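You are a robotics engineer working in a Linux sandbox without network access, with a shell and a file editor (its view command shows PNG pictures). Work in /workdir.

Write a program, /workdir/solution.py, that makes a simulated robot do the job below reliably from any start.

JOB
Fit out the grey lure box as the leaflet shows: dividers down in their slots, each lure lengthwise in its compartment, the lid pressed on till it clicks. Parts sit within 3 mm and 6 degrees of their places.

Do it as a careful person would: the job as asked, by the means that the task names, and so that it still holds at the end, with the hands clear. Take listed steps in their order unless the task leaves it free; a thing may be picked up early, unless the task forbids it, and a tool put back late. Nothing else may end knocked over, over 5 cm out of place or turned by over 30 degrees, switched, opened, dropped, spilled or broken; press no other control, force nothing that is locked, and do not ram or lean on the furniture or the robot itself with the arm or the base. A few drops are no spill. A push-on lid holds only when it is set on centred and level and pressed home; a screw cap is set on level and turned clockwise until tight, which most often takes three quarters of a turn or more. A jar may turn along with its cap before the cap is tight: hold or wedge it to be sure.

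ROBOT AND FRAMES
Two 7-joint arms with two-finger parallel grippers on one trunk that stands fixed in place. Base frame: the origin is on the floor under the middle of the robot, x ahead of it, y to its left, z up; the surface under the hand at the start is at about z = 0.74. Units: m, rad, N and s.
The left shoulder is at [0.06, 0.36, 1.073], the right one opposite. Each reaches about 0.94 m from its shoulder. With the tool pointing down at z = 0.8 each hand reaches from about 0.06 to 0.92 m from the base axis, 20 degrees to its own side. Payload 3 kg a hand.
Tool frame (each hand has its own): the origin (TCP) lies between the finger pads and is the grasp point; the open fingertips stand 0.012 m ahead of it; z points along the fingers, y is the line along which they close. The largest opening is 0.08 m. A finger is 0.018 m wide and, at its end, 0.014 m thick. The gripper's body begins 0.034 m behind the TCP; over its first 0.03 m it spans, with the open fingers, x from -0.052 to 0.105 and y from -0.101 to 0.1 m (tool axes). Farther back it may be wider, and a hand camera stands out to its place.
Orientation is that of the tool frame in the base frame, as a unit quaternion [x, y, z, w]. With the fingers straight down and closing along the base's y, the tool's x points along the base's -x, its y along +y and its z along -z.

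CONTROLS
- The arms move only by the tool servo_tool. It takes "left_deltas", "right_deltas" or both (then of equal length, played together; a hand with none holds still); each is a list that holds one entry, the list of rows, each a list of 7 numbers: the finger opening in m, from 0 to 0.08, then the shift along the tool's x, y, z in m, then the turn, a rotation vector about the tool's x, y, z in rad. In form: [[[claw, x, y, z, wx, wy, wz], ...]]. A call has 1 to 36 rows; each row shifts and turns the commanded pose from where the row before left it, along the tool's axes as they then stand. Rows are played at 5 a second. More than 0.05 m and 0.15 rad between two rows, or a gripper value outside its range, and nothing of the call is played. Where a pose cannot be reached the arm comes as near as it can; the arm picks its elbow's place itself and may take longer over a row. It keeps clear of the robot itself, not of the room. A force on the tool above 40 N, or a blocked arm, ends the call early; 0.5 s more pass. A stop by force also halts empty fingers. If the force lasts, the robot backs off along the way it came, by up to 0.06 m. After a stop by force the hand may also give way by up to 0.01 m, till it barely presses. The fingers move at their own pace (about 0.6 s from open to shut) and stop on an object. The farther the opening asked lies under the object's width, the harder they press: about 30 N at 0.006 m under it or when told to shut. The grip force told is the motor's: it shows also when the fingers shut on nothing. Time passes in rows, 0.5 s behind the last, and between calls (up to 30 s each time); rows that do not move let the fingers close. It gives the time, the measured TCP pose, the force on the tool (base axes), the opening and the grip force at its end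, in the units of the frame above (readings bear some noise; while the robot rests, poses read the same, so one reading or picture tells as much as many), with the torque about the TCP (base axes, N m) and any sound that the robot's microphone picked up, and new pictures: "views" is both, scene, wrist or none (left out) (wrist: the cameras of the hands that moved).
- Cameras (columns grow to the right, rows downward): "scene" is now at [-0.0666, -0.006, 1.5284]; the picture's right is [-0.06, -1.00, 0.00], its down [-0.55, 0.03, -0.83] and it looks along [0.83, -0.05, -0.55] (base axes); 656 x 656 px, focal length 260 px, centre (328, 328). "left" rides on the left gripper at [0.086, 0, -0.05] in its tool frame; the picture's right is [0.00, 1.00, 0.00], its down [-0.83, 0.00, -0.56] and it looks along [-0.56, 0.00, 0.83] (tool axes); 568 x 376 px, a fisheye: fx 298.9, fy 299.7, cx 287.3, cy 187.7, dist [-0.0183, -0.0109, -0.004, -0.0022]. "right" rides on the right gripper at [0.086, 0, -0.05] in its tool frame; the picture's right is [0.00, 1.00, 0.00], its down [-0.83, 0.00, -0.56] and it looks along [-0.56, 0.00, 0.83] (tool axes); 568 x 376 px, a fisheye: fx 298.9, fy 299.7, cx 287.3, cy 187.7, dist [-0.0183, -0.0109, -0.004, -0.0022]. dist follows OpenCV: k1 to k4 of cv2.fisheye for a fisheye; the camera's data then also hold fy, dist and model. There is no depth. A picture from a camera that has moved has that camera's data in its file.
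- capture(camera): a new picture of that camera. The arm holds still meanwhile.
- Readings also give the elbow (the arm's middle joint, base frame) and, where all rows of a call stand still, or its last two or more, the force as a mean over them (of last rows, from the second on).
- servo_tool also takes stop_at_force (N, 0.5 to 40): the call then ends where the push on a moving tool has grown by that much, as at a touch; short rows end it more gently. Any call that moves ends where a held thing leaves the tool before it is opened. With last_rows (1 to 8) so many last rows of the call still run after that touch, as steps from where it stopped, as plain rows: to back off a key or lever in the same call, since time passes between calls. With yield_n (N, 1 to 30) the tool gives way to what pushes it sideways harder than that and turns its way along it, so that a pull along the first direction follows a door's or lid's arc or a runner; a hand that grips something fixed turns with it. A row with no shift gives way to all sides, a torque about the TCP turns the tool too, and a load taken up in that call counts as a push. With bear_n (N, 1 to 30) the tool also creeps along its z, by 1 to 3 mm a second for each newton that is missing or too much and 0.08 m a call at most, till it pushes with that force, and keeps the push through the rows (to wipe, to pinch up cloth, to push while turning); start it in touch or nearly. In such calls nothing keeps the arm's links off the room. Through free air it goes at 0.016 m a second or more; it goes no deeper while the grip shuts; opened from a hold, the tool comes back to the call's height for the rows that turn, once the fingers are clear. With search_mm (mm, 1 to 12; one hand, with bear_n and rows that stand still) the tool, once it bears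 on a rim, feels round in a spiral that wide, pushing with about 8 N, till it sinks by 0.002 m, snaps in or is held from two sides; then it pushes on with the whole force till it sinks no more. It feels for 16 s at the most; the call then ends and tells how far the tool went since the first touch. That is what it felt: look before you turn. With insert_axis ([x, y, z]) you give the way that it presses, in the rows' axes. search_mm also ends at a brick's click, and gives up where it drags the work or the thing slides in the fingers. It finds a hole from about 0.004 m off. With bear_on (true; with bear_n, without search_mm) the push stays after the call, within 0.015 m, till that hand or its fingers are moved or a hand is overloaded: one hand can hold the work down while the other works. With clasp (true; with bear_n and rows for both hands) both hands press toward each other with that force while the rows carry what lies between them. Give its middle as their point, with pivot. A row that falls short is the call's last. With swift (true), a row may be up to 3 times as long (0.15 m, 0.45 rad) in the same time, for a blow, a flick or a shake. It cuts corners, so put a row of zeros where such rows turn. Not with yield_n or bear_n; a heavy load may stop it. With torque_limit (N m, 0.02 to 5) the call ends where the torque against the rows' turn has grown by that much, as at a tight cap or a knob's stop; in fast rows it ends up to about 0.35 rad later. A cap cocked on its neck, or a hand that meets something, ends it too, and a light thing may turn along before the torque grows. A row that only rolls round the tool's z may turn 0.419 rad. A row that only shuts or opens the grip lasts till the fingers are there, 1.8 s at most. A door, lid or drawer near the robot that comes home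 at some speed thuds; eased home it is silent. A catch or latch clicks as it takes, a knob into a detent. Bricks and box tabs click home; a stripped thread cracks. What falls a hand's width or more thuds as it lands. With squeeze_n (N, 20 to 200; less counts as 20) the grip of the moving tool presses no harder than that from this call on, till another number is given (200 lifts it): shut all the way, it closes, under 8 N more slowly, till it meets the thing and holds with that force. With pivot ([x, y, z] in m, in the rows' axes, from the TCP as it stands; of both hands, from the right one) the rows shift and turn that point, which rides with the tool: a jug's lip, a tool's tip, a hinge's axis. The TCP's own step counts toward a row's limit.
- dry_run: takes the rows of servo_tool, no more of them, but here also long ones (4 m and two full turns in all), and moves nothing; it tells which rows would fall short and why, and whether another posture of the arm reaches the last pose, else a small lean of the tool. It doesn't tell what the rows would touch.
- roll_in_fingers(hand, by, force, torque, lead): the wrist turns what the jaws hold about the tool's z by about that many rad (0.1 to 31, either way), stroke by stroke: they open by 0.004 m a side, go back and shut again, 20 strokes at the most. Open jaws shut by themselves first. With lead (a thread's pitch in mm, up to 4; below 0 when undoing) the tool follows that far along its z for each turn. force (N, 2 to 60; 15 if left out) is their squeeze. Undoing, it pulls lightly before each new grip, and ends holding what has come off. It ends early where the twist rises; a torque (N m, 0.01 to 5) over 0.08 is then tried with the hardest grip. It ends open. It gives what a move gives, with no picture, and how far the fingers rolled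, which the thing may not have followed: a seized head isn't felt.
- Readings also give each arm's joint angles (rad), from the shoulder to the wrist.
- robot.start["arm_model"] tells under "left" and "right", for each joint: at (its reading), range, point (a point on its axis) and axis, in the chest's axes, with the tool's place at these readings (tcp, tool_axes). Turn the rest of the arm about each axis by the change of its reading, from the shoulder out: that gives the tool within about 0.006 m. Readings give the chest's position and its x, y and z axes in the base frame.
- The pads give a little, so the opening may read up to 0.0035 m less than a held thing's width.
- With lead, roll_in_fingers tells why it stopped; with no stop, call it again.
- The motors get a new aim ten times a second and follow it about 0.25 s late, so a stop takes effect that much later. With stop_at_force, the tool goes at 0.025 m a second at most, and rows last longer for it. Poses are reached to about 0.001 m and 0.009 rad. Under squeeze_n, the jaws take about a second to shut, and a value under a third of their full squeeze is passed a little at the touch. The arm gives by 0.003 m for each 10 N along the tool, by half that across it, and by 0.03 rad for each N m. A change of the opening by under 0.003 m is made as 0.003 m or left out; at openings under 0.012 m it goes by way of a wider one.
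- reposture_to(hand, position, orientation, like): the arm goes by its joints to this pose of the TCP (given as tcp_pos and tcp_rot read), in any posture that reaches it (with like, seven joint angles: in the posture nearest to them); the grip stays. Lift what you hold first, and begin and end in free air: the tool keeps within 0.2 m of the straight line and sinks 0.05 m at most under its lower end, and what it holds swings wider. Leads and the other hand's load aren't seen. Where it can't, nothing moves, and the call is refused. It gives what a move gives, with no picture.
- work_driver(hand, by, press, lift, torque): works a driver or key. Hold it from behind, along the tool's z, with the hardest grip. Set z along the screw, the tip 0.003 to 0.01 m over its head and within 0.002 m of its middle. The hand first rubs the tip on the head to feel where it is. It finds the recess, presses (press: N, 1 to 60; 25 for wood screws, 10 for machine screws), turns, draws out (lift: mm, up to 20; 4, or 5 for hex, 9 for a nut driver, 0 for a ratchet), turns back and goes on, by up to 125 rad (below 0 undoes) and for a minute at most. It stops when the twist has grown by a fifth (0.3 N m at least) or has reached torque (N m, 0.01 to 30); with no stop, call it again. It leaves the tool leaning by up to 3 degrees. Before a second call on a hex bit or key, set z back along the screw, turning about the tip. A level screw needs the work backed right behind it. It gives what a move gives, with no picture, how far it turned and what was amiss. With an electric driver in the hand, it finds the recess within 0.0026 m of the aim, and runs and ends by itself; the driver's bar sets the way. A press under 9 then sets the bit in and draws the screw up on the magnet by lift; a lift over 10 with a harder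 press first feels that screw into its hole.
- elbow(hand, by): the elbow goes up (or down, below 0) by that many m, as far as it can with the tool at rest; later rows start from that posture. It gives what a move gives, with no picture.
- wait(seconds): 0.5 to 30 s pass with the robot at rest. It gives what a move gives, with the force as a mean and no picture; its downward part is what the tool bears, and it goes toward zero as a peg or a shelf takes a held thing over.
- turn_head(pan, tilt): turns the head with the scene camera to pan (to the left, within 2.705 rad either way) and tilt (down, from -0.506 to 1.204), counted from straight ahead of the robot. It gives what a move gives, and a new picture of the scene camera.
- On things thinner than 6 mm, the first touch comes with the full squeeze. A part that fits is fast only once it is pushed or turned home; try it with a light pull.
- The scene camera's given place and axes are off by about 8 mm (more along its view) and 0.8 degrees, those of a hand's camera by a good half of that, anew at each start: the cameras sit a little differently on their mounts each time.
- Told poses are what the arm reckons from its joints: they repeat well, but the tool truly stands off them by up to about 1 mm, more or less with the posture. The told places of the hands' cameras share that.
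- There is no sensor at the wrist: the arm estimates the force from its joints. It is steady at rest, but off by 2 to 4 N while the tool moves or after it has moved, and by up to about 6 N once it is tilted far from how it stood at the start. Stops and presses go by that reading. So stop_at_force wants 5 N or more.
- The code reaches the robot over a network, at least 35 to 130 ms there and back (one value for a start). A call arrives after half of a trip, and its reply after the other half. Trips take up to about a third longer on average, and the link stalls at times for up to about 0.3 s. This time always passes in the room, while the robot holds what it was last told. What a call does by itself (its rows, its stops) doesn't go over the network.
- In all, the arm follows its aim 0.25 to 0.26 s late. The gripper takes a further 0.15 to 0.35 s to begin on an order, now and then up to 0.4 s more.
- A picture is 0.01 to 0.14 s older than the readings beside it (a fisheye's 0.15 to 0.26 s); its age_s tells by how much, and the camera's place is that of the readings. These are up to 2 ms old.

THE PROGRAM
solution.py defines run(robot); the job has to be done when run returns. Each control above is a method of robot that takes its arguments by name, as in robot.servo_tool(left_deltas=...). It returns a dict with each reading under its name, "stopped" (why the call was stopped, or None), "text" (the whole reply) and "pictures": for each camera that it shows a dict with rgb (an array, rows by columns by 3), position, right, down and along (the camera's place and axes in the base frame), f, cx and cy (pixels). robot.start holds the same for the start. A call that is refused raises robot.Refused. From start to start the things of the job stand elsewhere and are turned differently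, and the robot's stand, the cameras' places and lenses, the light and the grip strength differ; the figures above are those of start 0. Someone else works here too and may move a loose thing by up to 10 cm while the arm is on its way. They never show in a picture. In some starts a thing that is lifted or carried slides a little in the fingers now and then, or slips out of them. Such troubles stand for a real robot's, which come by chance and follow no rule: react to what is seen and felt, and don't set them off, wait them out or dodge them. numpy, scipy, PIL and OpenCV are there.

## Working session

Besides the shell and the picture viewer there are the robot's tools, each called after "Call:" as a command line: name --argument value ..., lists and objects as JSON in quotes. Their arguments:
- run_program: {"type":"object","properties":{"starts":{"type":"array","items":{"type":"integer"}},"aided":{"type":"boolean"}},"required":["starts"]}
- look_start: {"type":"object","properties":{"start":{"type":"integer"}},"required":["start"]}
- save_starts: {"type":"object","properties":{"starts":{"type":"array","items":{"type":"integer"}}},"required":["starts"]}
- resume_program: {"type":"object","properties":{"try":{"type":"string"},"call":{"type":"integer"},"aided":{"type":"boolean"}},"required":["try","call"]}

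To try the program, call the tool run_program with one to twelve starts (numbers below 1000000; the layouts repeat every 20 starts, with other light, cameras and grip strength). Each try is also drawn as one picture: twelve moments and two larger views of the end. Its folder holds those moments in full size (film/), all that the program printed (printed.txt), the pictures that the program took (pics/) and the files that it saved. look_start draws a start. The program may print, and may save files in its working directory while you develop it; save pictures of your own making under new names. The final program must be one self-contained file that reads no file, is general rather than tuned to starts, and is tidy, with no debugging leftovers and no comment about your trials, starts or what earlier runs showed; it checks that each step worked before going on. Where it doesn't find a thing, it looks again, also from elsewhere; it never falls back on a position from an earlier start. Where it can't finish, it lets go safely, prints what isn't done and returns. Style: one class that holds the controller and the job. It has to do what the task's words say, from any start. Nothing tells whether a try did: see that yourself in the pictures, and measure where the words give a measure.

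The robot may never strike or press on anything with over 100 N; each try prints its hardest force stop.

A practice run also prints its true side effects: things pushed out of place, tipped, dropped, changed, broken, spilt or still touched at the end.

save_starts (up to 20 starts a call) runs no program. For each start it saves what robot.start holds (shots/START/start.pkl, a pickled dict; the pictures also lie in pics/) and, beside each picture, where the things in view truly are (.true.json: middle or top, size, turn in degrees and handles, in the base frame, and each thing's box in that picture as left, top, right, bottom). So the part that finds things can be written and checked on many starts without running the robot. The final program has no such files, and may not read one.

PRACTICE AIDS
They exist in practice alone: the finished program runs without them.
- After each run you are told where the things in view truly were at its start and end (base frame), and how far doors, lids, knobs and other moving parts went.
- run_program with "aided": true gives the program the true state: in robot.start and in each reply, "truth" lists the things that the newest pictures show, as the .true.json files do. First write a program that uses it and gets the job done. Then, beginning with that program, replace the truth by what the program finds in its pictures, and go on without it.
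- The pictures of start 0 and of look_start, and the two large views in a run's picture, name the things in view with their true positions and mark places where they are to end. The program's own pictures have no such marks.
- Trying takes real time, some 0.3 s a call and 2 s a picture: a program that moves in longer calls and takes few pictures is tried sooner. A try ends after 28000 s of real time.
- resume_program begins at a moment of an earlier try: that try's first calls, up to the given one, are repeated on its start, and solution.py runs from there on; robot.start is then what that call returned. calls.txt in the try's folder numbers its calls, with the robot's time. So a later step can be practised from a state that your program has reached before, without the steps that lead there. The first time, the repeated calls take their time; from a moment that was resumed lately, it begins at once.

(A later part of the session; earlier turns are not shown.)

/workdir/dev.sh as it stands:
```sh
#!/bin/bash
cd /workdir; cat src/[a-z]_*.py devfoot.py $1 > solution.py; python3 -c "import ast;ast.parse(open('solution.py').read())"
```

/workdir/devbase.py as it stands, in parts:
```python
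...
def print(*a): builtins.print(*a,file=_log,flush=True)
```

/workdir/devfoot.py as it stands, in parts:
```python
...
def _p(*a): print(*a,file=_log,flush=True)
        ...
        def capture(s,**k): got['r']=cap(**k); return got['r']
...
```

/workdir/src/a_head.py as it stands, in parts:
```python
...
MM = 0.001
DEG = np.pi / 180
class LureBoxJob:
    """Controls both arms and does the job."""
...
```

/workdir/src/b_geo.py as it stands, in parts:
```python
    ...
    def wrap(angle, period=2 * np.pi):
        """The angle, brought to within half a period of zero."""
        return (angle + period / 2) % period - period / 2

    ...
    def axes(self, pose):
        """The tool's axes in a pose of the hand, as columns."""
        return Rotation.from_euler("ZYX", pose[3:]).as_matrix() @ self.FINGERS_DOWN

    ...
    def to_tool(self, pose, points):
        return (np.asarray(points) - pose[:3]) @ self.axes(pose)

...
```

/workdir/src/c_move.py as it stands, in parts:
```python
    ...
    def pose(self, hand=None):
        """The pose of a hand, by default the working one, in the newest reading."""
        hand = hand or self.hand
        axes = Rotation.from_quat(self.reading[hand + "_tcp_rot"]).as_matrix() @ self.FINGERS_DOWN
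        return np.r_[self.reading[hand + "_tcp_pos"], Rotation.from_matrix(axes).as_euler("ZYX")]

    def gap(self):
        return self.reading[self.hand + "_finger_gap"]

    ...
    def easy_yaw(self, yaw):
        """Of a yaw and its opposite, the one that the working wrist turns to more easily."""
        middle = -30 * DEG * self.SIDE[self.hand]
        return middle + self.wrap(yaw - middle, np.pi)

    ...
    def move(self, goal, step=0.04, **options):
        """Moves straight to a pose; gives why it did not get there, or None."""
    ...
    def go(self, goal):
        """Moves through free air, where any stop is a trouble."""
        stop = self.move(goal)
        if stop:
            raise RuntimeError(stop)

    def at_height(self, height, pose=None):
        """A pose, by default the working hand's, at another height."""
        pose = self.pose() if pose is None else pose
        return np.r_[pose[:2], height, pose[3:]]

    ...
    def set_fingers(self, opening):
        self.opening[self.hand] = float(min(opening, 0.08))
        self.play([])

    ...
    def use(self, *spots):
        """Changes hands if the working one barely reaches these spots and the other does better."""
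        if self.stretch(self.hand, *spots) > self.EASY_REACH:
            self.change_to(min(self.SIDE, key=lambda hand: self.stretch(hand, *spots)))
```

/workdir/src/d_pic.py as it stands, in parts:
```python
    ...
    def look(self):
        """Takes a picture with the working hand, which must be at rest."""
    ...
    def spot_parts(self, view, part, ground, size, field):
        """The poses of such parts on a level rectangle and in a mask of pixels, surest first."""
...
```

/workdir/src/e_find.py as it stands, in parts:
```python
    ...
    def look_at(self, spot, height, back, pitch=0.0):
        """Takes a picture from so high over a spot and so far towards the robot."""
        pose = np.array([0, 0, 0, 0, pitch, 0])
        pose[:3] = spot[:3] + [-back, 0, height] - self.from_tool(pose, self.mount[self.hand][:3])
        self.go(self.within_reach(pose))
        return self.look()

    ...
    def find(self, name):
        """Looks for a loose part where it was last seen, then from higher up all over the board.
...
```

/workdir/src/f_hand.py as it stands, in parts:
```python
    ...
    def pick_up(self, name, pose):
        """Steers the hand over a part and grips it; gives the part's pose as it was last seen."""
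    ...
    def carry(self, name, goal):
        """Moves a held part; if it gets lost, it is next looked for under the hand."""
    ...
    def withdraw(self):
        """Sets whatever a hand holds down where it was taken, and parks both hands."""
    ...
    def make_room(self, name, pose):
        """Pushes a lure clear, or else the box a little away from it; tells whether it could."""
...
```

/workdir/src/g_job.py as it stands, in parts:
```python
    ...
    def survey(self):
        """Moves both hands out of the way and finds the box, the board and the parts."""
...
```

View /workdir/runs/070_start308/film.png

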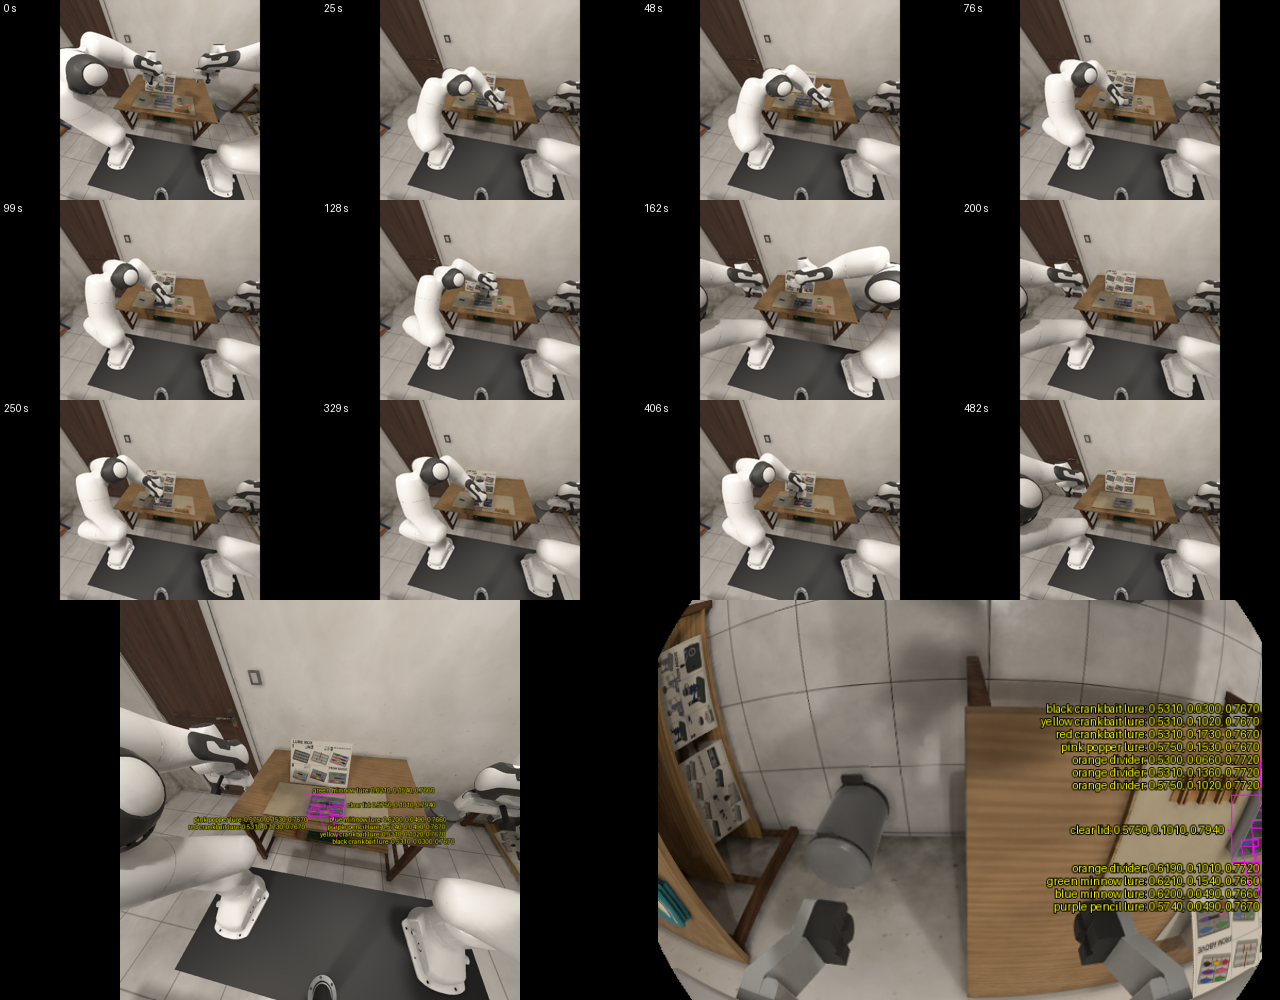

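```bash
cd /workdir && cat > t59.py <<'EOF'
import sys,glob,cv2,numpy as np
d=sys.argv[1]; lo,hi=int(sys.argv[2]),int(sys.argv[3])
fs=[f for f in sorted(glob.glob(d+'/pics/*.png')) if lo<=int(f.split('/')[-1][:3])<=hi]
ims=[]
for f in fs:
    im=cv2.imread(f)[:,60:508]; cv2.putText(im,f.split('/')[-1],(5,20),0,0.6,(0,255,255),2); ims.append(cv2.resize(im,None,fx=0.75,fy=0.75,interpolation=cv2.INTER_AREA))
while len(ims)%4: ims.append(ims[0]*0)
cv2.imwrite('v/m.png',np.vstack([np.hstack(ims[i:i+4]) for i in range(0,len(ims),4)])); print(len(fs))
EOF
python3 t59.py runs/070_start308 95 130; cp v/m.png v/m1.png; python3 t59.py runs/070_start308 225 290; cp v/m.png v/m2.png
```

```text
8
14
```

View /workdir/v/m1.png

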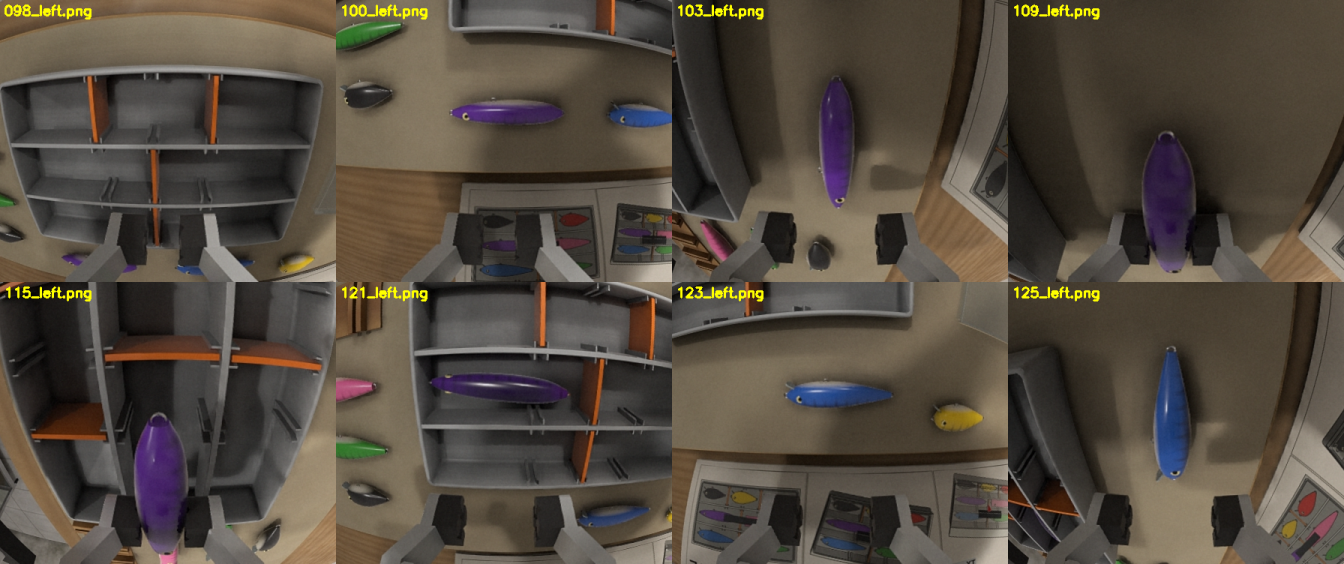

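View /workdir/v/m2.png

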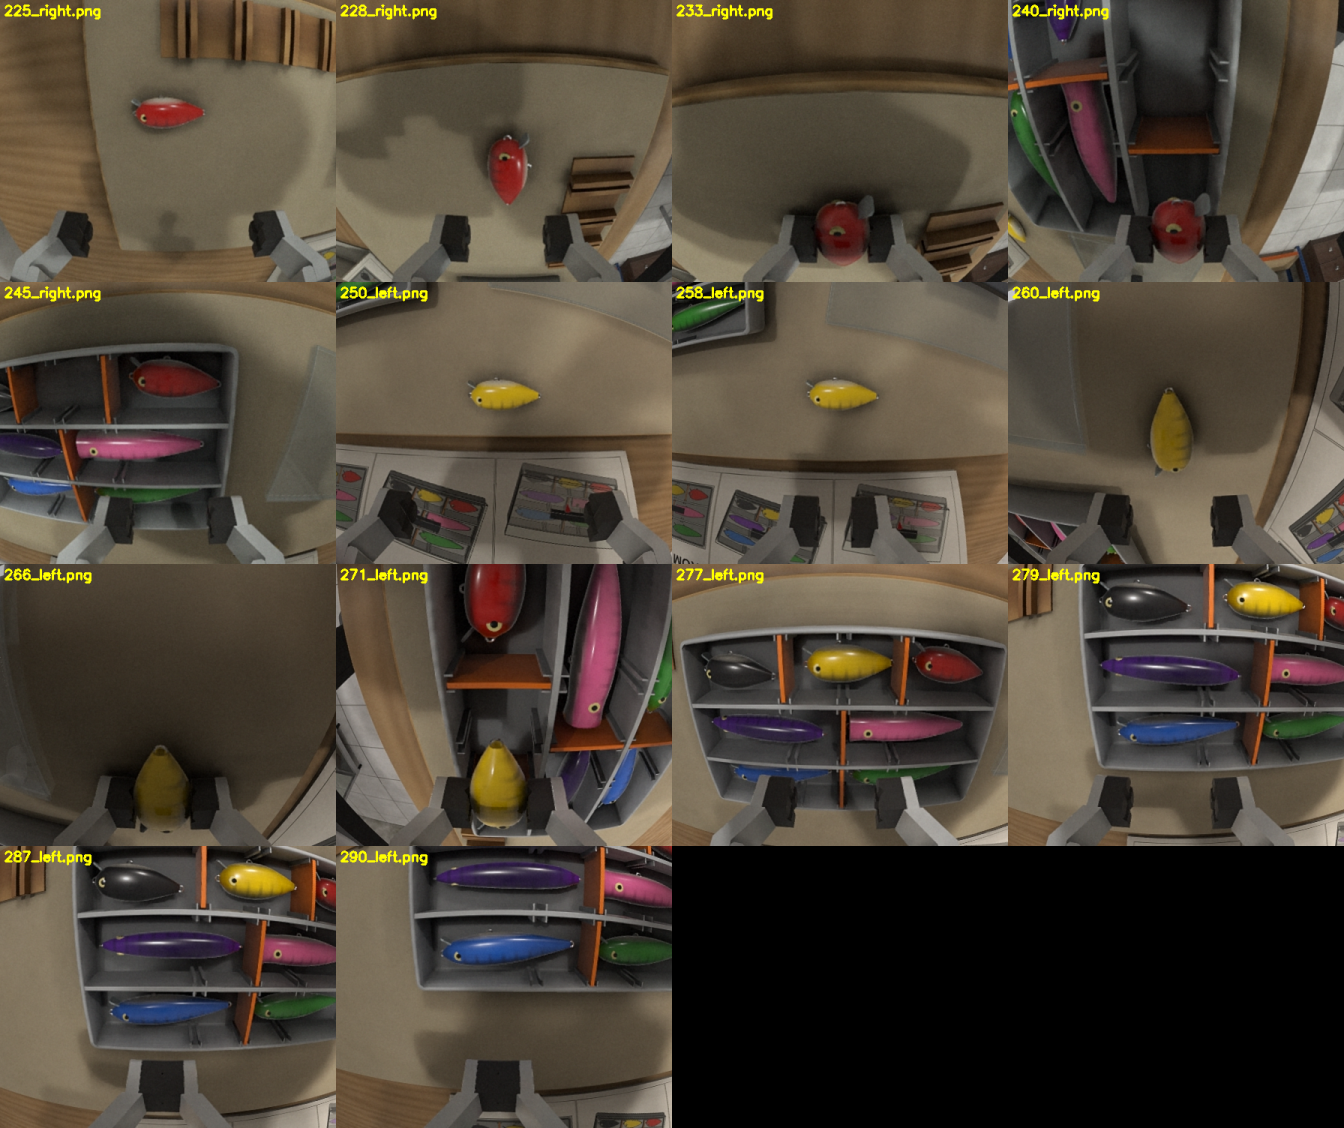

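```bash
cd /workdir && python3 t59.py runs/070_start304 98 122; cp v/m.png v/m1.png; sed -n 112,122p runs/070_start308/calls.txt | tr '\n' ';'; sed -n 112,122p runs/070_start304/calls.txt | tr '\n' ';'; sed -n '/def eye_offset/,/def /p;/def is_belly_up/,/def /p;/def packed_lure/,/^    def [a-oq-z]/p;/def lure_model/,/def divider_model/p' solution.py; grep -n "    def " src/d_pic.py | tr '\n' ' '
```

```text
6
112 145.0 s servo_tool;113 145.1 s capture;114 146.7 s servo_tool;115 147.9 s servo_tool;116 149.0 s servo_tool;117 152.6 s servo_tool;118 152.7 s capture;119 154.0 s servo_tool;120 157.6 s servo_tool;121 161.7 s servo_tool;122 161.8 s capture;112 141.5 s servo_tool;113 142.5 s servo_tool;114 145.7 s servo_tool;115 145.8 s capture;116 147.1 s servo_tool;117 150.3 s servo_tool;118 154.3 s servo_tool;119 154.5 s capture;120 158.4 s servo_tool;121 158.5 s capture;122 161.2 s servo_tool;    def lure_model(self, name):
        """The painted part of a lure's body, head along +x, without its pale belly at -y."""
        height, grip, lead, widths = self.SHAPES[self.LURES[name][0]]
        along, half = np.array(list(widths.items()), float).T
        turn = np.linspace(-2.5, 2.5, 21)
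        points = np.stack([np.outer(along, np.ones_like(turn)), np.outer(half, np.cos(turn)),
                           np.outer(half, np.sin(turn)) * height / 2 / half.max()], -1)
        size = np.array([np.ptp(along), 2 * half.max(), height]) * MM
        return SimpleNamespace(
            paint=name, points=points.reshape(-1, 3) * MM, size=size, middle=size[2] / 2,
            hidden=-np.inf, least_share=0.3, least_score=0.9 if name == "black" else 0.75,
            grip=[grip * MM, 0, self.FINGERTIP + MM - size[2] / 2], opening=36 * MM,
            higher=14 * MM, gaps=(12 * MM, 27 * MM), lead=lead * MM)

    def divider_model(self):
    def packed_lure(self, view, name):
        """The pose of a lure in its compartment, or None if it isn't there."""
        part, goal = self.parts[name], self.goal_of(name)
        if name == "black":
            return self.packed_black_lure(view, part, goal)
        floor = goal - [0, 0, part.middle, 0]
        found = self.spot_parts(view, part, floor, (part.size[0] + 0.03, 0.05), view.open)
        return found[0] if found else None

    def is_belly_up(self, view, name, pose):
    def is_belly_up(self, view, name, pose):
        """Tells whether a lure shows its pale belly on top."""
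        size = self.parts[name].size
        top = self.grid(np.linspace(-0.1, 0.2, 7) * size[0], np.arange(-3, 4) * MM, [size[2] / 2])
        pixels = self.project(view, self.place(pose, top))[None]
        colour = np.median(self.sample(view.rgb, pixels)[0], axis=0)
        return colour.min() > 0.7 * max(colour.max(), np.median(view.rgb))

    def packed_black_lure(self, view, part, goal):
3:    def told_mount(self, hand): 10:    def look(self): 19:    def open_field(self, view): 34:    def to_camera(self, view, points, mount=None): 39:    def project(self, view, points, mount=None): 48:    def sample(image, pixels): 54:    def colour_map(self, view, name): 79:    def plan_view(self, view, frame, size, step): 88:    def cross_lines(self, view, points, ahead, outside): 97:    def slopes(self, image, pixels, normals, reach, span): 105:    def strongest(self, view, score, least, points, pixels, normals, in_sight=None): 118:    def misfit(self, edges, points, mount=None): 123:    def solve(misfit, guess, prior, spread, noise): 128:        def values(steps): 133:        def cost(steps): 141:    def finger_marks(self, gap): 150:    def finger_edges(self, view, reach): 158:    def place_camera(self, view): 172:    def refine_camera(self, views, box): 183:            def misfit(values): 195:    def rim_edges(self, view, box, reach): 214:    def fit_box(self, view, guess): 225:    def shows_dividers(self, view): 232:    def bright_patches(self, plan, points, size, ring, count): 250:    def spot_box(self, view): 263:    def spot_board(self, view): 280:    def outline(self, view, part, pose): 294:    def shows_whole(self, view, part, pose): 298:    def contrast(self, view, part, pose, width): 307:    def fit_part(self, view, part, guess, spread=LEVEL_FIT): 322:    def spot_parts(self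, view, part, ground, size, field): 344:    def loose_parts(self, view, name): 366:    def propped_up(self, view, part, pose): 371:    def fallen_lid(self, view): 384:    def stray_divider(self, view): 411:    def packed_lure(self, view, name): 420:    def is_belly_up(self, view, name, pose): 428:    def packed_black_lure(self, view, part, goal): 443:    def trace_part(self, view, part, poses, shifts): 458:    def divider_foot(self, view, depth): 
```

View /workdir/v/m1.png

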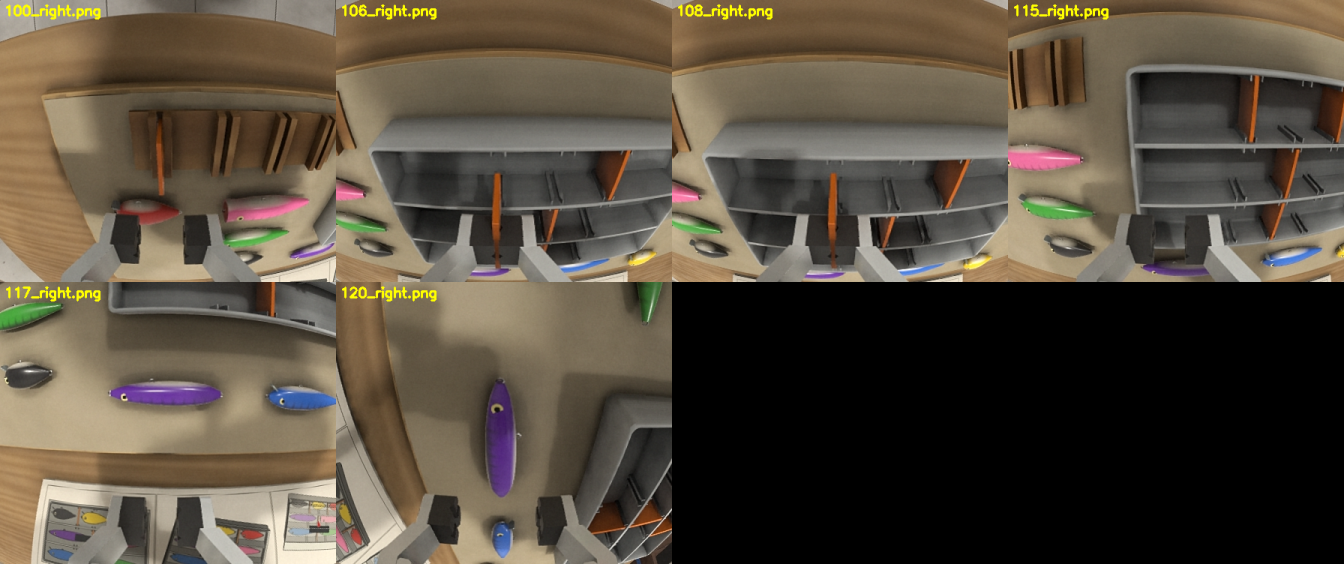

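```bash
cd /workdir && python3 t59.py runs/070_start304 120 143; cp v/m.png v/m1.png; for s in 304 308; do paste <(grep capture runs/070_start$s/calls.txt | cut -d' ' -f1) <(ls runs/070_start$s/pics | grep png | grep -v ^000) | sed -n 22,42p | tr '\t\n' ': '; echo; done
```

```text
5
64:077_right.png 66:079_right.png 71:085_right.png 73:087_right.png 79:095_right.png 81:097_right.png 83:100_right.png 88:106_right.png 90:108_right.png 96:115_right.png 98:117_right.png 100:120_right.png 105:126_right.png 110:131_right.png 115:137_right.png 119:142_left.png 121:145_left.png 126:150_left.png 130:155_left.png 135:160_left.png 139:165_right.png 
71:086_left.png 73:088_left.png 75:090_left.png 81:098_left.png 83:100_left.png 85:103_left.png 90:109_left.png 95:115_left.png 100:121_left.png 102:123_left.png 104:125_left.png 109:131_left.png 113:136_left.png 118:141_left.png 122:147_right.png 123:148_right.png 125:150_right.png 127:152_right.png 129:154_right.png 131:157_right.png 133:159_right.png 
```

View /workdir/v/m1.png

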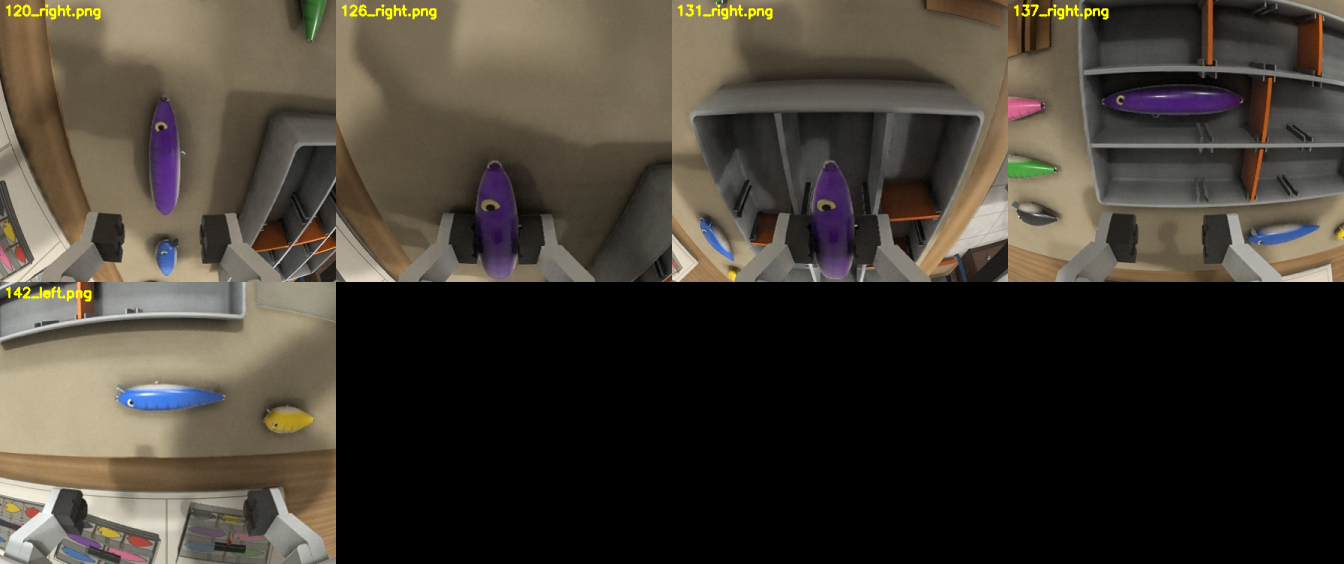

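```bash
cd /workdir && cat > solution.py <<'EOF'
import numpy as np
def run(robot):
    h=max(('left','right'),key=lambda h:robot.start[h+'_grip_force'])
    def show(tag):
        r=robot.capture(camera=h); T={t['name']:t for t in r['truth']}
        p=T.get('purple pencil lure'); b=T.get('grey lure box')
        print(tag,h,'gap',r[h+'_finger_gap'],'tcp',r[h+'_tcp_pos'],b and b['centre'],{k:v for k,v in p.items() if k not in('name','box')})
    show('held'); g=robot.start[h+'_finger_gap']+0.012
    robot.servo_tool(**{h+'_deltas':[[[g,0,0,0,0,0,0]]]})
    robot.servo_tool(**{h+'_deltas':[[[g,0,0,-0.04,0,0,0],[g,0,0,0,0,0,0]]]})
    show('fallen')
EOF
```

```text
(no output)
```

Call:
resume_program --try "runs/070_start304" --call 111 --aided true

```text
start 304: the program crashed; ended at 140 s after 1 calls; force stops 0; side effects: lure purple is still touched; picture: runs/071_start304/film.png
truly, at the start (base frame, m): orange divider middle [0.508, -0.215, 0.771], turned -90.0 degrees; orange divider middle [0.508, -0.257, 0.771], turned -90.0 degrees; orange divider middle [0.508, -0.299, 0.771], turned -90.0 degrees; orange divider middle [0.508, -0.341, 0.771], turned -90.0 degrees; green minnow lure middle [0.63, -0.245, 0.762], turned -75.0 degrees; blue minnow lure middle [0.705, 0.01, 0.762], turned -75.0 degrees; pink popper lure middle [0.575, -0.245, 0.763], turned -88.0 degrees; purple pencil lure middle [0.705, -0.12, 0.762], turned -74.0 degrees; red crankbait lure middle [0.575, -0.355, 0.763], turned -80.0 degrees; yellow crankbait lure middle [0.725, 0.12, 0.763], turned -80.0 degrees; black crankbait lure middle [0.685, -0.245, 0.763], turned -80.0 degrees; clear lid middle [0.557, 0.187, 0.767], turned 91.0 degrees; grey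 lure box middle [0.575, -0.05, 0.771], turned -90.0 degrees; lure packing board middle [0.62, -0.05, 0.753], turned -90.0 degrees; lure box leaflet middle [0.918, -0.063, 0.873], turned -91.0 degrees
truly, at the end (base frame, m): orange divider middle [0.619, -0.048, 0.772], turned -90.0 degrees; orange divider middle [0.576, -0.048, 0.772], turned -90.0 degrees; orange divider middle [0.531, -0.013, 0.772], turned -90.0 degrees; orange divider middle [0.531, -0.084, 0.772], turned -90.0 degrees; green minnow lure middle [0.63, -0.245, 0.762], turned -74.0 degrees; blue minnow lure middle [0.705, 0.01, 0.762], turned -74.0 degrees; pink popper lure middle [0.575, -0.245, 0.763], turned -88.0 degrees; purple pencil lure middle [0.575, -0.099, 0.797], turned -93.0 degrees; red crankbait lure middle [0.575, -0.355, 0.763], turned -80.0 degrees; yellow crankbait lure middle [0.725, 0.12, 0.763], turned -80.0 degrees; black crankbait lure middle [0.685, -0.245, 0.763], turned -80.0 degrees; clear lid middle [0.557, 0.187, 0.767], turned 91.0 degrees; grey lure box middle [0.575, -0.048, 0.771], turned -90.0 degrees; lure packing board middle [0.62, -0.05, 0.753], turned -90.0 degrees; lure box leaflet middle [0.918, -0.063, 0.873], turned -91.0 degrees
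Traceback (most recent call last):
  File "solution.py", line 8, in run
    show('held'); g=robot.start[h+'_finger_gap']+0.012
    ~~~~^^^^^^^^
  File "solution.py", line 7, in show
    print(tag,h,'gap',r[h+'_finger_gap'],'tcp',r[h+'_tcp_pos'],b and b['centre'],{k:v for k,v in p.items() if k not in('name','box')})
                      ~^^^^^^^^^^^^^^^^^
KeyError: 'right_finger_gap'
```

Call:
resume_program --try "runs/070_start308" --call 96 --aided true

```text
start 308: the program crashed; ended at 122 s after 1 calls; force stops 0; side effects: lure purple is still touched; picture: runs/072_start308/film.png
truly, at the start (base frame, m): orange divider middle [0.508, -0.065, 0.771], turned -90.0 degrees; orange divider middle [0.508, -0.107, 0.771], turned -90.0 degrees; orange divider middle [0.508, -0.149, 0.771], turned -90.0 degrees; orange divider middle [0.508, -0.191, 0.771], turned -90.0 degrees; green minnow lure middle [0.63, -0.095, 0.762], turned -77.0 degrees; blue minnow lure middle [0.705, 0.16, 0.762], turned -77.0 degrees; pink popper lure middle [0.575, -0.095, 0.763], turned -88.0 degrees; purple pencil lure middle [0.705, 0.03, 0.762], turned -77.0 degrees; red crankbait lure middle [0.575, -0.205, 0.763], turned -82.0 degrees; yellow crankbait lure middle [0.725, 0.27, 0.763], turned -82.0 degrees; black crankbait lure middle [0.685, -0.095, 0.763], turned -82.0 degrees; clear lid middle [0.588, 0.378, 0.767], turned -99.0 degrees; grey lure box middle [0.575, 0.1, 0.771], turned -90.0 degrees; lure packing board middle [0.62, 0.1, 0.753], turned -90.0 degrees; lure box leaflet middle [0.887, 0.193, 0.873], turned -91.0 degrees
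truly, at the end (base frame, m): orange divider middle [0.619, 0.101, 0.772], turned -90.0 degrees; orange divider middle [0.575, 0.101, 0.772], turned -90.0 degrees; orange divider middle [0.531, 0.136, 0.772], turned -90.0 degrees; orange divider middle [0.53, 0.066, 0.772], turned -90.0 degrees; green minnow lure middle [0.63, -0.095, 0.762], turned -77.0 degrees; blue minnow lure middle [0.705, 0.16, 0.762], turned -77.0 degrees; pink popper lure middle [0.575, -0.095, 0.763], turned -88.0 degrees; purple pencil lure middle [0.575, 0.05, 0.798], turned -93.0 degrees; red crankbait lure middle [0.575, -0.205, 0.763], turned -81.0 degrees; yellow crankbait lure middle [0.725, 0.27, 0.763], turned -81.0 degrees; black crankbait lure middle [0.685, -0.095, 0.763], turned -81.0 degrees; clear lid middle [0.588, 0.378, 0.767], turned -99.0 degrees; grey lure box middle [0.575, 0.101, 0.771], turned -90.0 degrees; lure packing board middle [0.62, 0.1, 0.753], turned -90.0 degrees; lure box leaflet middle [0.887, 0.193, 0.873], turned -91.0 degrees
Traceback (most recent call last):
  File "solution.py", line 8, in run
    show('held'); g=robot.start[h+'_finger_gap']+0.012
    ~~~~^^^^^^^^
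  File "solution.py", line 7, in show
    print(tag,h,'gap',r[h+'_finger_gap'],'tcp',r[h+'_tcp_pos'],b and b['centre'],{k:v for k,v in p.items() if k not in('name','box')})
                      ~^^^^^^^^^^^^^^^^^
KeyError: 'left_finger_gap'
```

```bash
cd /workdir && cat > x10.py <<'EOF'

pickle.dump=lambda *a,**k:None
VARS=[dict(p=6),dict(p=0),dict(p=-6),dict(p=14),dict(p=-14),dict(p=3)]
N=120
def run(robot):
    j=LureBoxJob(robot); j.survey(); name='purple'; part=j.parts[name]
    lid=j.find('lid'); lure=j.find(name); j.use(lure,lid)
    T={t['name']:t for t in j.look().truth}; _p('T',T.get('purple pencil lure'))
    across=np.array([-np.sin(lid[3]),np.cos(lid[3]),0]); across*=-np.sign(across@(lid[:3]-j.box[:3]))
    spot=lid[:3]+across*0.041; floor=j.board[2]+j.LID[2]; yaw=j.easy_yaw(lid[3])
    out=open('trials.txt','w'); last=None; state=None
    def true(v,pose):
        t=[t for t in v.truth if 'purple' in t['name']][0]
        return t,np.degrees(j.wrap(np.radians(t['yaw'])-pose[3],2*np.pi))
    views=[]; look=j.look
    def mylook(): views[:]=[look()]; return views[0]
    j.look=mylook
    for k in range(N):
        V=VARS[k%len(VARS)]
        try:
            if lure is None:
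                j.withdraw(); v=j.look_at(spot,0.25,0.08); t=[t for t in v.truth if 'purple' in t['name']][0]
                f=j.spot_parts(v,part,np.r_[t['centre'][:2],t['centre'][2]-part.middle,0],(0.15,0.15),v.open)
                lure=f[0]; last=None
            lure=j.pick_up(name,lure); t,rel=true(views[0],lure)
            if last is not None:
                d=np.array(t['centre'])-spot
                print(last[0],'%.0f %.0f'%(last[1],rel),'%.1f %.1f'%(d@across*1000,d[:2]@[np.cos(last[2]),np.sin(last[2])]*1000),t['tilt'],'%.1f'%(t['centre'][2]*1000),file=out,flush=True)
            way=1 if np.cos(lure[3]-j.pose()[3])<0 else -1
            held=j.to_tool(j.pose(),lure[:3])*[1,0,1]
            j.carry(name,j.at_height(floor+0.06))
            drop=np.r_[spot[:2],floor+j.BOX_DEPTH+j.FINGERTIP+2.5*MM+V.get('dz',0)*MM,yaw,way*V['p']*DEG,0]
            drop[:2]-=(j.axes(drop)@held)[:2]
            j.carry(name,j.at_height(floor+0.06,drop)); j.move(drop,10*MM)
            j.set_fingers(j.gap()+V.get('o',12)*MM)
            head=yaw+np.pi*(way>0); last=(k%len(VARS),rel,head)
            lure=np.r_[spot[:2],floor+part.middle,head]
            j.opening[j.hand]=part.opening; j.go(np.r_[spot[:2],floor+0.07,yaw,0,0])
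            t=[t for t in j.robot.capture(camera=j.hand)['truth'] if 'purple' in t['name']][0]
            lure[:3]=t['centre']; j.seen[name]=lure.copy()
        except Exception as e:
            print('#',k,repr(e)[:80],file=out,flush=True); lure=None
    j.withdraw()
EOF
./dev.sh x10.py; sed -n '/def spot_parts/,/def loose_parts/p;/def wrap/,/def /p' solution.py
```

```text
    def wrap(angle, period=2 * np.pi):
        """The angle, brought to within half a period of zero."""
        return (angle + period / 2) % period - period / 2

    @staticmethod
    def place(pose, points):
    def spot_parts(self, view, part, ground, size, field):
        """The poses of such parts on a level rectangle and in a mask of pixels, surest first."""
        step = 1.5 * MM
        points, pixels, _ = self.plan_view(view, ground + [0, 0, part.middle, 0], size, step)
        mask = self.sample(self.colour_map(view, part.paint) * field, pixels) > 0.5
        mask = cv2.morphologyEx(mask.astype(np.uint8), cv2.MORPH_CLOSE, np.ones((3, 3), np.uint8))
        count, labels, stats, _ = cv2.connectedComponentsWithStats(mask)
        found = []
        for label in range(1, count):
            area = stats[label, cv2.CC_STAT_AREA] * step ** 2
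            if not 0.25 * np.prod(part.size[:2]) < area < 0.004:
                continue
            middle = points[labels == label].mean(0)
            guesses = [np.r_[middle, turn] for turn in np.arange(-90, 90, 12) * DEG]
            guess = max(guesses, key=lambda pose: self.contrast(view, part, pose, 5))
            fits = [self.fit_part(view, part, guess + [0, 0, 0, turn]) for turn in (0, np.pi)]
            pose, share = max(fits, key=lambda fit: fit[1])
            contrast = self.contrast(view, part, pose, 4)
            if share > part.least_share and contrast > 0.3 and share + contrast > part.least_score:
                found.append((share + contrast, pose))
        return [pose for _, pose in sorted(found, key=lambda fit: -fit[0])]

    def loose_parts(self, view, name):
```

Call:
run_program --starts '[6]' --aided true

```text
start 6: the program ran to its end; ended at 2130 s after 1278 calls; force stops 0; side effects: none; picture: runs/073_start6/film.png
truly, at the start (base frame, m): orange divider middle [0.408, -0.165, 0.771], turned -90.0 degrees; orange divider middle [0.408, -0.207, 0.771], turned -90.0 degrees; orange divider middle [0.408, -0.249, 0.771], turned -90.0 degrees; orange divider middle [0.408, -0.291, 0.771], turned -90.0 degrees; green minnow lure middle [0.53, -0.195, 0.762], turned -76.0 degrees; blue minnow lure middle [0.605, 0.06, 0.762], turned -76.0 degrees; pink popper lure middle [0.475, -0.195, 0.763], turned -88.0 degrees; purple pencil lure middle [0.605, -0.07, 0.762], turned -76.0 degrees; red crankbait lure middle [0.475, -0.305, 0.763], turned -81.0 degrees; yellow crankbait lure middle [0.625, 0.17, 0.763], turned -81.0 degrees; black crankbait lure middle [0.585, -0.195, 0.763], turned -81.0 degrees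; clear lid middle [0.48, 0.252, 0.767], turned -90.0 degrees; lure box leaflet middle [0.795, 0.017, 0.873], turned -88.0 degrees; lure packing board middle [0.52, 0.0, 0.753], turned -90.0 degrees; grey lure box middle [0.475, 0.0, 0.771], turned -90.0 degrees
truly, at the end (base frame, m): orange divider middle [0.408, -0.165, 0.771], turned -90.0 degrees; orange divider middle [0.408, -0.207, 0.771], turned -90.0 degrees; orange divider middle [0.408, -0.249, 0.771], turned -90.0 degrees; orange divider middle [0.408, -0.291, 0.771], turned -90.0 degrees; green minnow lure middle [0.53, -0.195, 0.762], turned -74.0 degrees; blue minnow lure middle [0.605, 0.06, 0.762], turned -74.0 degrees; pink popper lure middle [0.475, -0.195, 0.763], turned -88.0 degrees; purple pencil lure middle [0.448, 0.254, 0.772], turned -75.0 degrees; red crankbait lure middle [0.475, -0.305, 0.763], turned -80.0 degrees; yellow crankbait lure middle [0.625, 0.17, 0.763], turned -80.0 degrees; black crankbait lure middle [0.585, -0.195, 0.763], turned -80.0 degrees; clear lid middle [0.48, 0.252, 0.767], turned -90.0 degrees
```

```bash
cd /workdir; grep '^T ' runs/073_start6/log.txt | cut -c1-400; grep -c '#' runs/073_start6/trials.txt; grep '#' runs/073_start6/trials.txt | head -5; for v in 0 1 2 3 4 5; do echo "V$v:"; grep "^$v " runs/073_start6/trials.txt | awk '{printf "%s>%s(%s,%s) ",$2,$3,$4,$5}'; echo; done
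```

```text
T {'name': 'purple pencil lure', 'centre': [0.605, -0.07, 0.762], 'size': [0.017, 0.019, 0.092], 'yaw': -76.0, 'tilt': 90, 'foot_top_z': [0.754, 0.771]}
119
# 1 RuntimeError('the fingers met something on their way to the purple')
# 2 RuntimeError('the fingers met something on their way to the purple')
# 3 RuntimeError('the fingers met something on their way to the purple')
# 4 RuntimeError('the fingers met something on their way to the purple')
# 5 RuntimeError('the fingers met something on their way to the purple')
V0:

V1:

V2:

V3:

V4:

V5:
```

```bash
cd /workdir && python3 - <<'EOF'
s=open('x10.py').read()
s=s.replace("spot=lid[:3]+across*0.041; floor=j.board[2]+j.LID[2]; yaw=j.easy_yaw(lid[3])",
"along=np.array([np.cos(lid[3]),np.sin(lid[3]),0]); along*=np.sign(along[0]); spot=lid[:3]+across*0.02+along*0.07; floor=0.7635; yaw=j.easy_yaw(lid[3]+np.pi/2); across=along; bad=0")
s=s.replace("lure=f[0]; last=None","lure=f[0]; last=None\n                if bad>1 and lure[2]<0.766: j.seen[name]=lure; j.make_room(name,lure); lure=j.find(name)")
s=s.replace("lure[:3]=t['centre']; j.seen[name]=lure.copy()","lure[:3]=t['centre']; j.seen[name]=lure.copy(); bad=0")
s=s.replace("lure=None\n    j.withdraw()","lure=None; bad+=1\n            if bad>4: break\n    j.withdraw()")
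s=s.replace("N=120","N=72")
open('x10.py','w').write(s)
EOF
./dev.sh x10.py
cat > tr.py <<'EOF'
import sys,glob,numpy as np,collections
R=collections.defaultdict(list); bad=0
for run in sys.argv[1:]:
  for f in glob.glob(f'runs/{run}_start*/trials.txt'):
    for l in open(f):
        if l[0]=='#': bad+=1; continue
        v=[float(x) for x in l.split()]; R[int(v[0])].append(v[1:])
def st(a): return int(np.round(((a+45)%360)/90-0.5))%4   # 0 flank, 1 upright, 2 other, 3 belly
print('bad',bad)
for k in sorted(R):
    A=np.array(R[k]); s0=np.array([st(a) for a in A[:,0]]); s1=np.array([st(a) for a in A[:,1]]); m=s0%2==0
    d=(s1-s0)%4; x=np.abs(A[m,2])
    print(k,'n',m.sum(),'same',(d[m]==0).sum(),'quarter',(d[m]%2==1).sum(),'half',(d[m]==2).sum(),'| side median %.1f p90 %.1f'%(np.median(x),np.percentile(x,90)),'run %.1f sd %.1f'%(A[m,3].mean(),A[m,3].std()),'| from upright',list(s1[~m]))
EOF
```

```text
(no output)
```

Call:
run_program --starts '[6,7,3]' --aided true

```text
start 6: the program ran to its end; ended at 304 s after 258 calls; force stops 0; side effects: none; picture: runs/074_start6/film.png
truly, at the start (base frame, m): orange divider middle [0.408, -0.165, 0.771], turned -90.0 degrees; orange divider middle [0.408, -0.207, 0.771], turned -90.0 degrees; orange divider middle [0.408, -0.249, 0.771], turned -90.0 degrees; orange divider middle [0.408, -0.291, 0.771], turned -90.0 degrees; green minnow lure middle [0.53, -0.195, 0.762], turned -76.0 degrees; blue minnow lure middle [0.605, 0.06, 0.762], turned -76.0 degrees; pink popper lure middle [0.475, -0.195, 0.763], turned -88.0 degrees; purple pencil lure middle [0.605, -0.07, 0.762], turned -76.0 degrees; red crankbait lure middle [0.475, -0.305, 0.763], turned -81.0 degrees; yellow crankbait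 lure middle [0.625, 0.17, 0.763], turned -81.0 degrees; black crankbait lure middle [0.585, -0.195, 0.763], turned -81.0 degrees; clear lid middle [0.48, 0.252, 0.767], turned -90.0 degrees; lure box leaflet middle [0.795, 0.017, 0.873], turned -88.0 degrees; lure packing board middle [0.52, 0.0, 0.753], turned -90.0 degrees; grey lure box middle [0.475, 0.0, 0.771], turned -90.0 degrees
truly, at the end (base frame, m): orange divider middle [0.408, -0.165, 0.771], turned -90.0 degrees; orange divider middle [0.408, -0.207, 0.771], turned -90.0 degrees; orange divider middle [0.408, -0.249, 0.771], turned -90.0 degrees; orange divider middle [0.408, -0.291, 0.771], turned -90.0 degrees; green minnow lure middle [0.53, -0.195, 0.762], turned -75.0 degrees; blue minnow lure middle [0.605, 0.06, 0.762], turned -75.0 degrees; pink popper lure middle [0.475, -0.195, 0.763], turned -88.0 degrees; purple pencil lure middle [0.465, 0.195, 0.773], turned -91.0 degrees; red crankbait lure middle [0.475, -0.305, 0.763], turned -80.0 degrees; yellow crankbait lure middle [0.625, 0.17, 0.763], turned -80.0 degrees; black crankbait lure middle [0.585, -0.195, 0.763], turned -80.0 degrees; clear lid middle [0.48, 0.252, 0.767], turned -90.0 degrees

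start 7: the program ran to its end; ended at 101 s after 78 calls; force stops 0; side effects: none; picture: runs/074_start7/film.png
truly, at the start (base frame, m): orange divider middle [0.458, -0.065, 0.771], turned -90.0 degrees; orange divider middle [0.458, -0.107, 0.771], turned -90.0 degrees; orange divider middle [0.458, -0.149, 0.771], turned -90.0 degrees; orange divider middle [0.458, -0.191, 0.771], turned -90.0 degrees; green minnow lure middle [0.58, -0.095, 0.762], turned -76.0 degrees; blue minnow lure middle [0.655, 0.16, 0.762], turned -76.0 degrees; pink popper lure middle [0.525, -0.095, 0.763], turned -88.0 degrees; purple pencil lure middle [0.655, 0.03, 0.762], turned -76.0 degrees; red crankbait lure middle [0.525, -0.205, 0.763], turned -81.0 degrees; yellow crankbait lure middle [0.675, 0.27, 0.763], turned -81.0 degrees; black crankbait lure middle [0.635, -0.095, 0.763], turned -81.0 degrees; clear lid middle [0.53, 0.352, 0.767], turned -90.0 degrees; grey lure box middle [0.525, 0.1, 0.771], turned -90.0 degrees; lure packing board middle [0.57, 0.1, 0.753], turned -90.0 degrees
truly, at the end (base frame, m): orange divider middle [0.458, -0.065, 0.771], turned -90.0 degrees; orange divider middle [0.458, -0.107, 0.771], turned -90.0 degrees; orange divider middle [0.458, -0.149, 0.771], turned -90.0 degrees; orange divider middle [0.458, -0.191, 0.771], turned -90.0 degrees; green minnow lure middle [0.58, -0.095, 0.762], turned -75.0 degrees; blue minnow lure middle [0.655, 0.16, 0.762], turned -75.0 degrees; pink popper lure middle [0.525, -0.095, 0.763], turned -88.0 degrees; purple pencil lure middle [0.518, 0.422, 0.772], turned -11.0 degrees; red crankbait lure middle [0.525, -0.205, 0.763], turned -80.0 degrees; yellow crankbait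 lure middle [0.675, 0.27, 0.763], turned -80.0 degrees; black crankbait lure middle [0.635, -0.095, 0.763], turned -80.0 degrees; clear lid middle [0.53, 0.352, 0.767], turned -90.0 degrees

start 3: the program ran to its end; ended at 137 s after 103 calls; force stops 0; side effects: none; picture: runs/074_start3/film.png
truly, at the start (base frame, m): orange divider middle [0.508, -0.165, 0.771], turned -90.0 degrees; orange divider middle [0.508, -0.207, 0.771], turned -90.0 degrees; orange divider middle [0.508, -0.249, 0.771], turned -90.0 degrees; orange divider middle [0.508, -0.291, 0.771], turned -90.0 degrees; green minnow lure middle [0.63, -0.195, 0.762], turned -76.0 degrees; blue minnow lure middle [0.705, 0.06, 0.762], turned -76.0 degrees; pink popper lure middle [0.575, -0.195, 0.763], turned -88.0 degrees; purple pencil lure middle [0.705, -0.07, 0.762], turned -76.0 degrees; red crankbait lure middle [0.575, -0.305, 0.763], turned -81.0 degrees; yellow crankbait lure middle [0.725, 0.17, 0.763], turned -81.0 degrees; black crankbait lure middle [0.685, -0.195, 0.763], turned -81.0 degrees; clear lid middle [0.58, 0.252, 0.767], turned -90.0 degrees; grey lure box middle [0.575, 0.0, 0.771], turned -90.0 degrees; lure packing board middle [0.62, 0.0, 0.753], turned -90.0 degrees; lure box leaflet middle [0.919, -0.03, 0.873], turned -82.0 degrees
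truly, at the end (base frame, m): orange divider middle [0.508, -0.165, 0.771], turned -90.0 degrees; orange divider middle [0.508, -0.207, 0.771], turned -90.0 degrees; orange divider middle [0.508, -0.249, 0.771], turned -90.0 degrees; orange divider middle [0.508, -0.291, 0.771], turned -90.0 degrees; green minnow lure middle [0.63, -0.195, 0.762], turned -75.0 degrees; blue minnow lure middle [0.705, 0.06, 0.762], turned -75.0 degrees; pink popper lure middle [0.575, -0.195, 0.763], turned -88.0 degrees; purple pencil lure middle [0.561, 0.183, 0.772], turned 8.0 degrees; red crankbait lure middle [0.575, -0.305, 0.763], turned -80.0 degrees; yellow crankbait lure middle [0.725, 0.17, 0.763], turned -80.0 degrees; black crankbait lure middle [0.685, -0.195, 0.763], turned -80.0 degrees; clear lid middle [0.58, 0.252, 0.767], turned -90.0 degrees
```

```bash
cd /workdir; python3 tr.py 074; head -20 runs/074_start6/trials.txt; grep -h '#' runs/074_*/trials.txt | head
```

```text
bad 19
0 n 2 same 2 quarter 0 half 0 | side median 0.5 p90 0.7 run 2.3 sd 4.2 | from upright []
1 n 1 same 0 quarter 1 half 0 | side median 0.3 p90 0.3 run 0.6 sd 0.0 | from upright []
2 n 1 same 0 quarter 0 half 1 | side median 0.3 p90 0.3 run -11.4 sd 0.0 | from upright [np.int64(2)]
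3 n 3 same 1 quarter 2 half 0 | side median 4.3 p90 5.9 run -4.4 sd 2.2 | from upright []
4 n 1 same 0 quarter 0 half 1 | side median 0.3 p90 0.3 run 1.6 sd 0.0 | from upright [np.int64(3)]
5 n 1 same 0 quarter 0 half 1 | side median 0.3 p90 0.3 run 3.6 sd 0.0 | from upright []
# 1 RuntimeError('the fingers met something on their way to the purple')
# 2 RuntimeError('the fingers met something on their way to the purple')
3 8 1 -0.3 -6.4 90 772.0
4 1 176 -0.3 1.6 90 772.0
5 176 14 -0.3 3.6 90 772.0
0 14 35 -0.2 6.6 90 772.0
1 35 -97 -0.3 0.6 90 772.0
2 -97 174 -0.3 -11.4 90 772.0
3 174 -90 -6.3 -5.4 90 774.0
4 -90 -70 7.8 5.5 90 772.0
# 12 RuntimeError('the fingers met something on their way to the purple')
# 13 RuntimeError('the fingers met something on their way to the purple')
2 8 174 -0.3 -11.4 90 772.0
3 174 -90 -4.3 -1.4 90 774.0
# 17 RuntimeError('the fingers met something on their way to the purple')
# 18 IndexError('list index out of range')
# 19 IndexError('list index out of range')
# 20 IndexError('list index out of range')
# 21 IndexError('list index out of range')
# 2 RuntimeError('the fingers met something on their way to the purple')
# 3 RuntimeError('the fingers met something on their way to the purple')
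# 4 RuntimeError('the fingers met something on their way to the purple')
# 5 RuntimeError('the fingers met something on their way to the purple')
# 6 RuntimeError('the fingers met something on their way to the purple')
# 1 RuntimeError('the fingers met something on their way to the purple')
# 2 RuntimeError('the fingers met something on their way to the purple')
# 12 RuntimeError('the fingers met something on their way to the purple')
# 13 RuntimeError('the fingers met something on their way to the purple')
# 17 RuntimeError('the fingers met something on their way to the purple')
```

```bash
cd /workdir && python3 - <<'EOF'
s=open('x10.py').read()
s=s.replace("spot=lid[:3]+across*0.02+along*0.07; floor=0.7635; yaw=j.easy_yaw(lid[3]+np.pi/2); across=along; bad=0",
"along*=np.sign(-along[1]); across*=np.sign(across[0]); spot=lid[:3]+across*0.036+along*0.058; floor=0.7635; yaw=j.easy_yaw(lid[3]); bad=0")
s=s.replace("VARS=[dict(p=6),dict(p=0),dict(p=-6),dict(p=14),dict(p=-14),dict(p=3)]","VARS=[dict(p=6),dict(p=0),dict(p=-6),dict(p=12),dict(p=-12),dict(p=3)]")
open('x10.py','w').write(s)
EOF
./dev.sh x10.py
cat > tr.py <<'EOF'
import sys,glob,numpy as np,collections
R=collections.defaultdict(list); bad=0
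for run in sys.argv[1:]:
  for f in glob.glob(f'runs/{run}_start*/trials.txt'):
    up=False
    for l in open(f):
        if l[0]=='#': bad+=1; up=False; continue
        v=[float(x) for x in l.split()]; R[int(v[0])].append(v[1:]+[up]); up=v[-1]>773.4
print('bad',bad)
for k in sorted(R):
    A=np.array(R[k]); m=A[:,-1]==0; x=np.abs(A[m,2])
    print(k,'n',m.sum(),'upright',(A[m,5]>773.4).sum(),'side>2.5',(x>2.5).sum(),'>10',(x>10).sum(),'run %.1f sd %.1f'%(A[m,3].mean(),A[m,3].std()),'|',' '.join('%.0f'%a for a in np.sort(x)[::-1][:14]))
EOF
```

```text
(no output)
```

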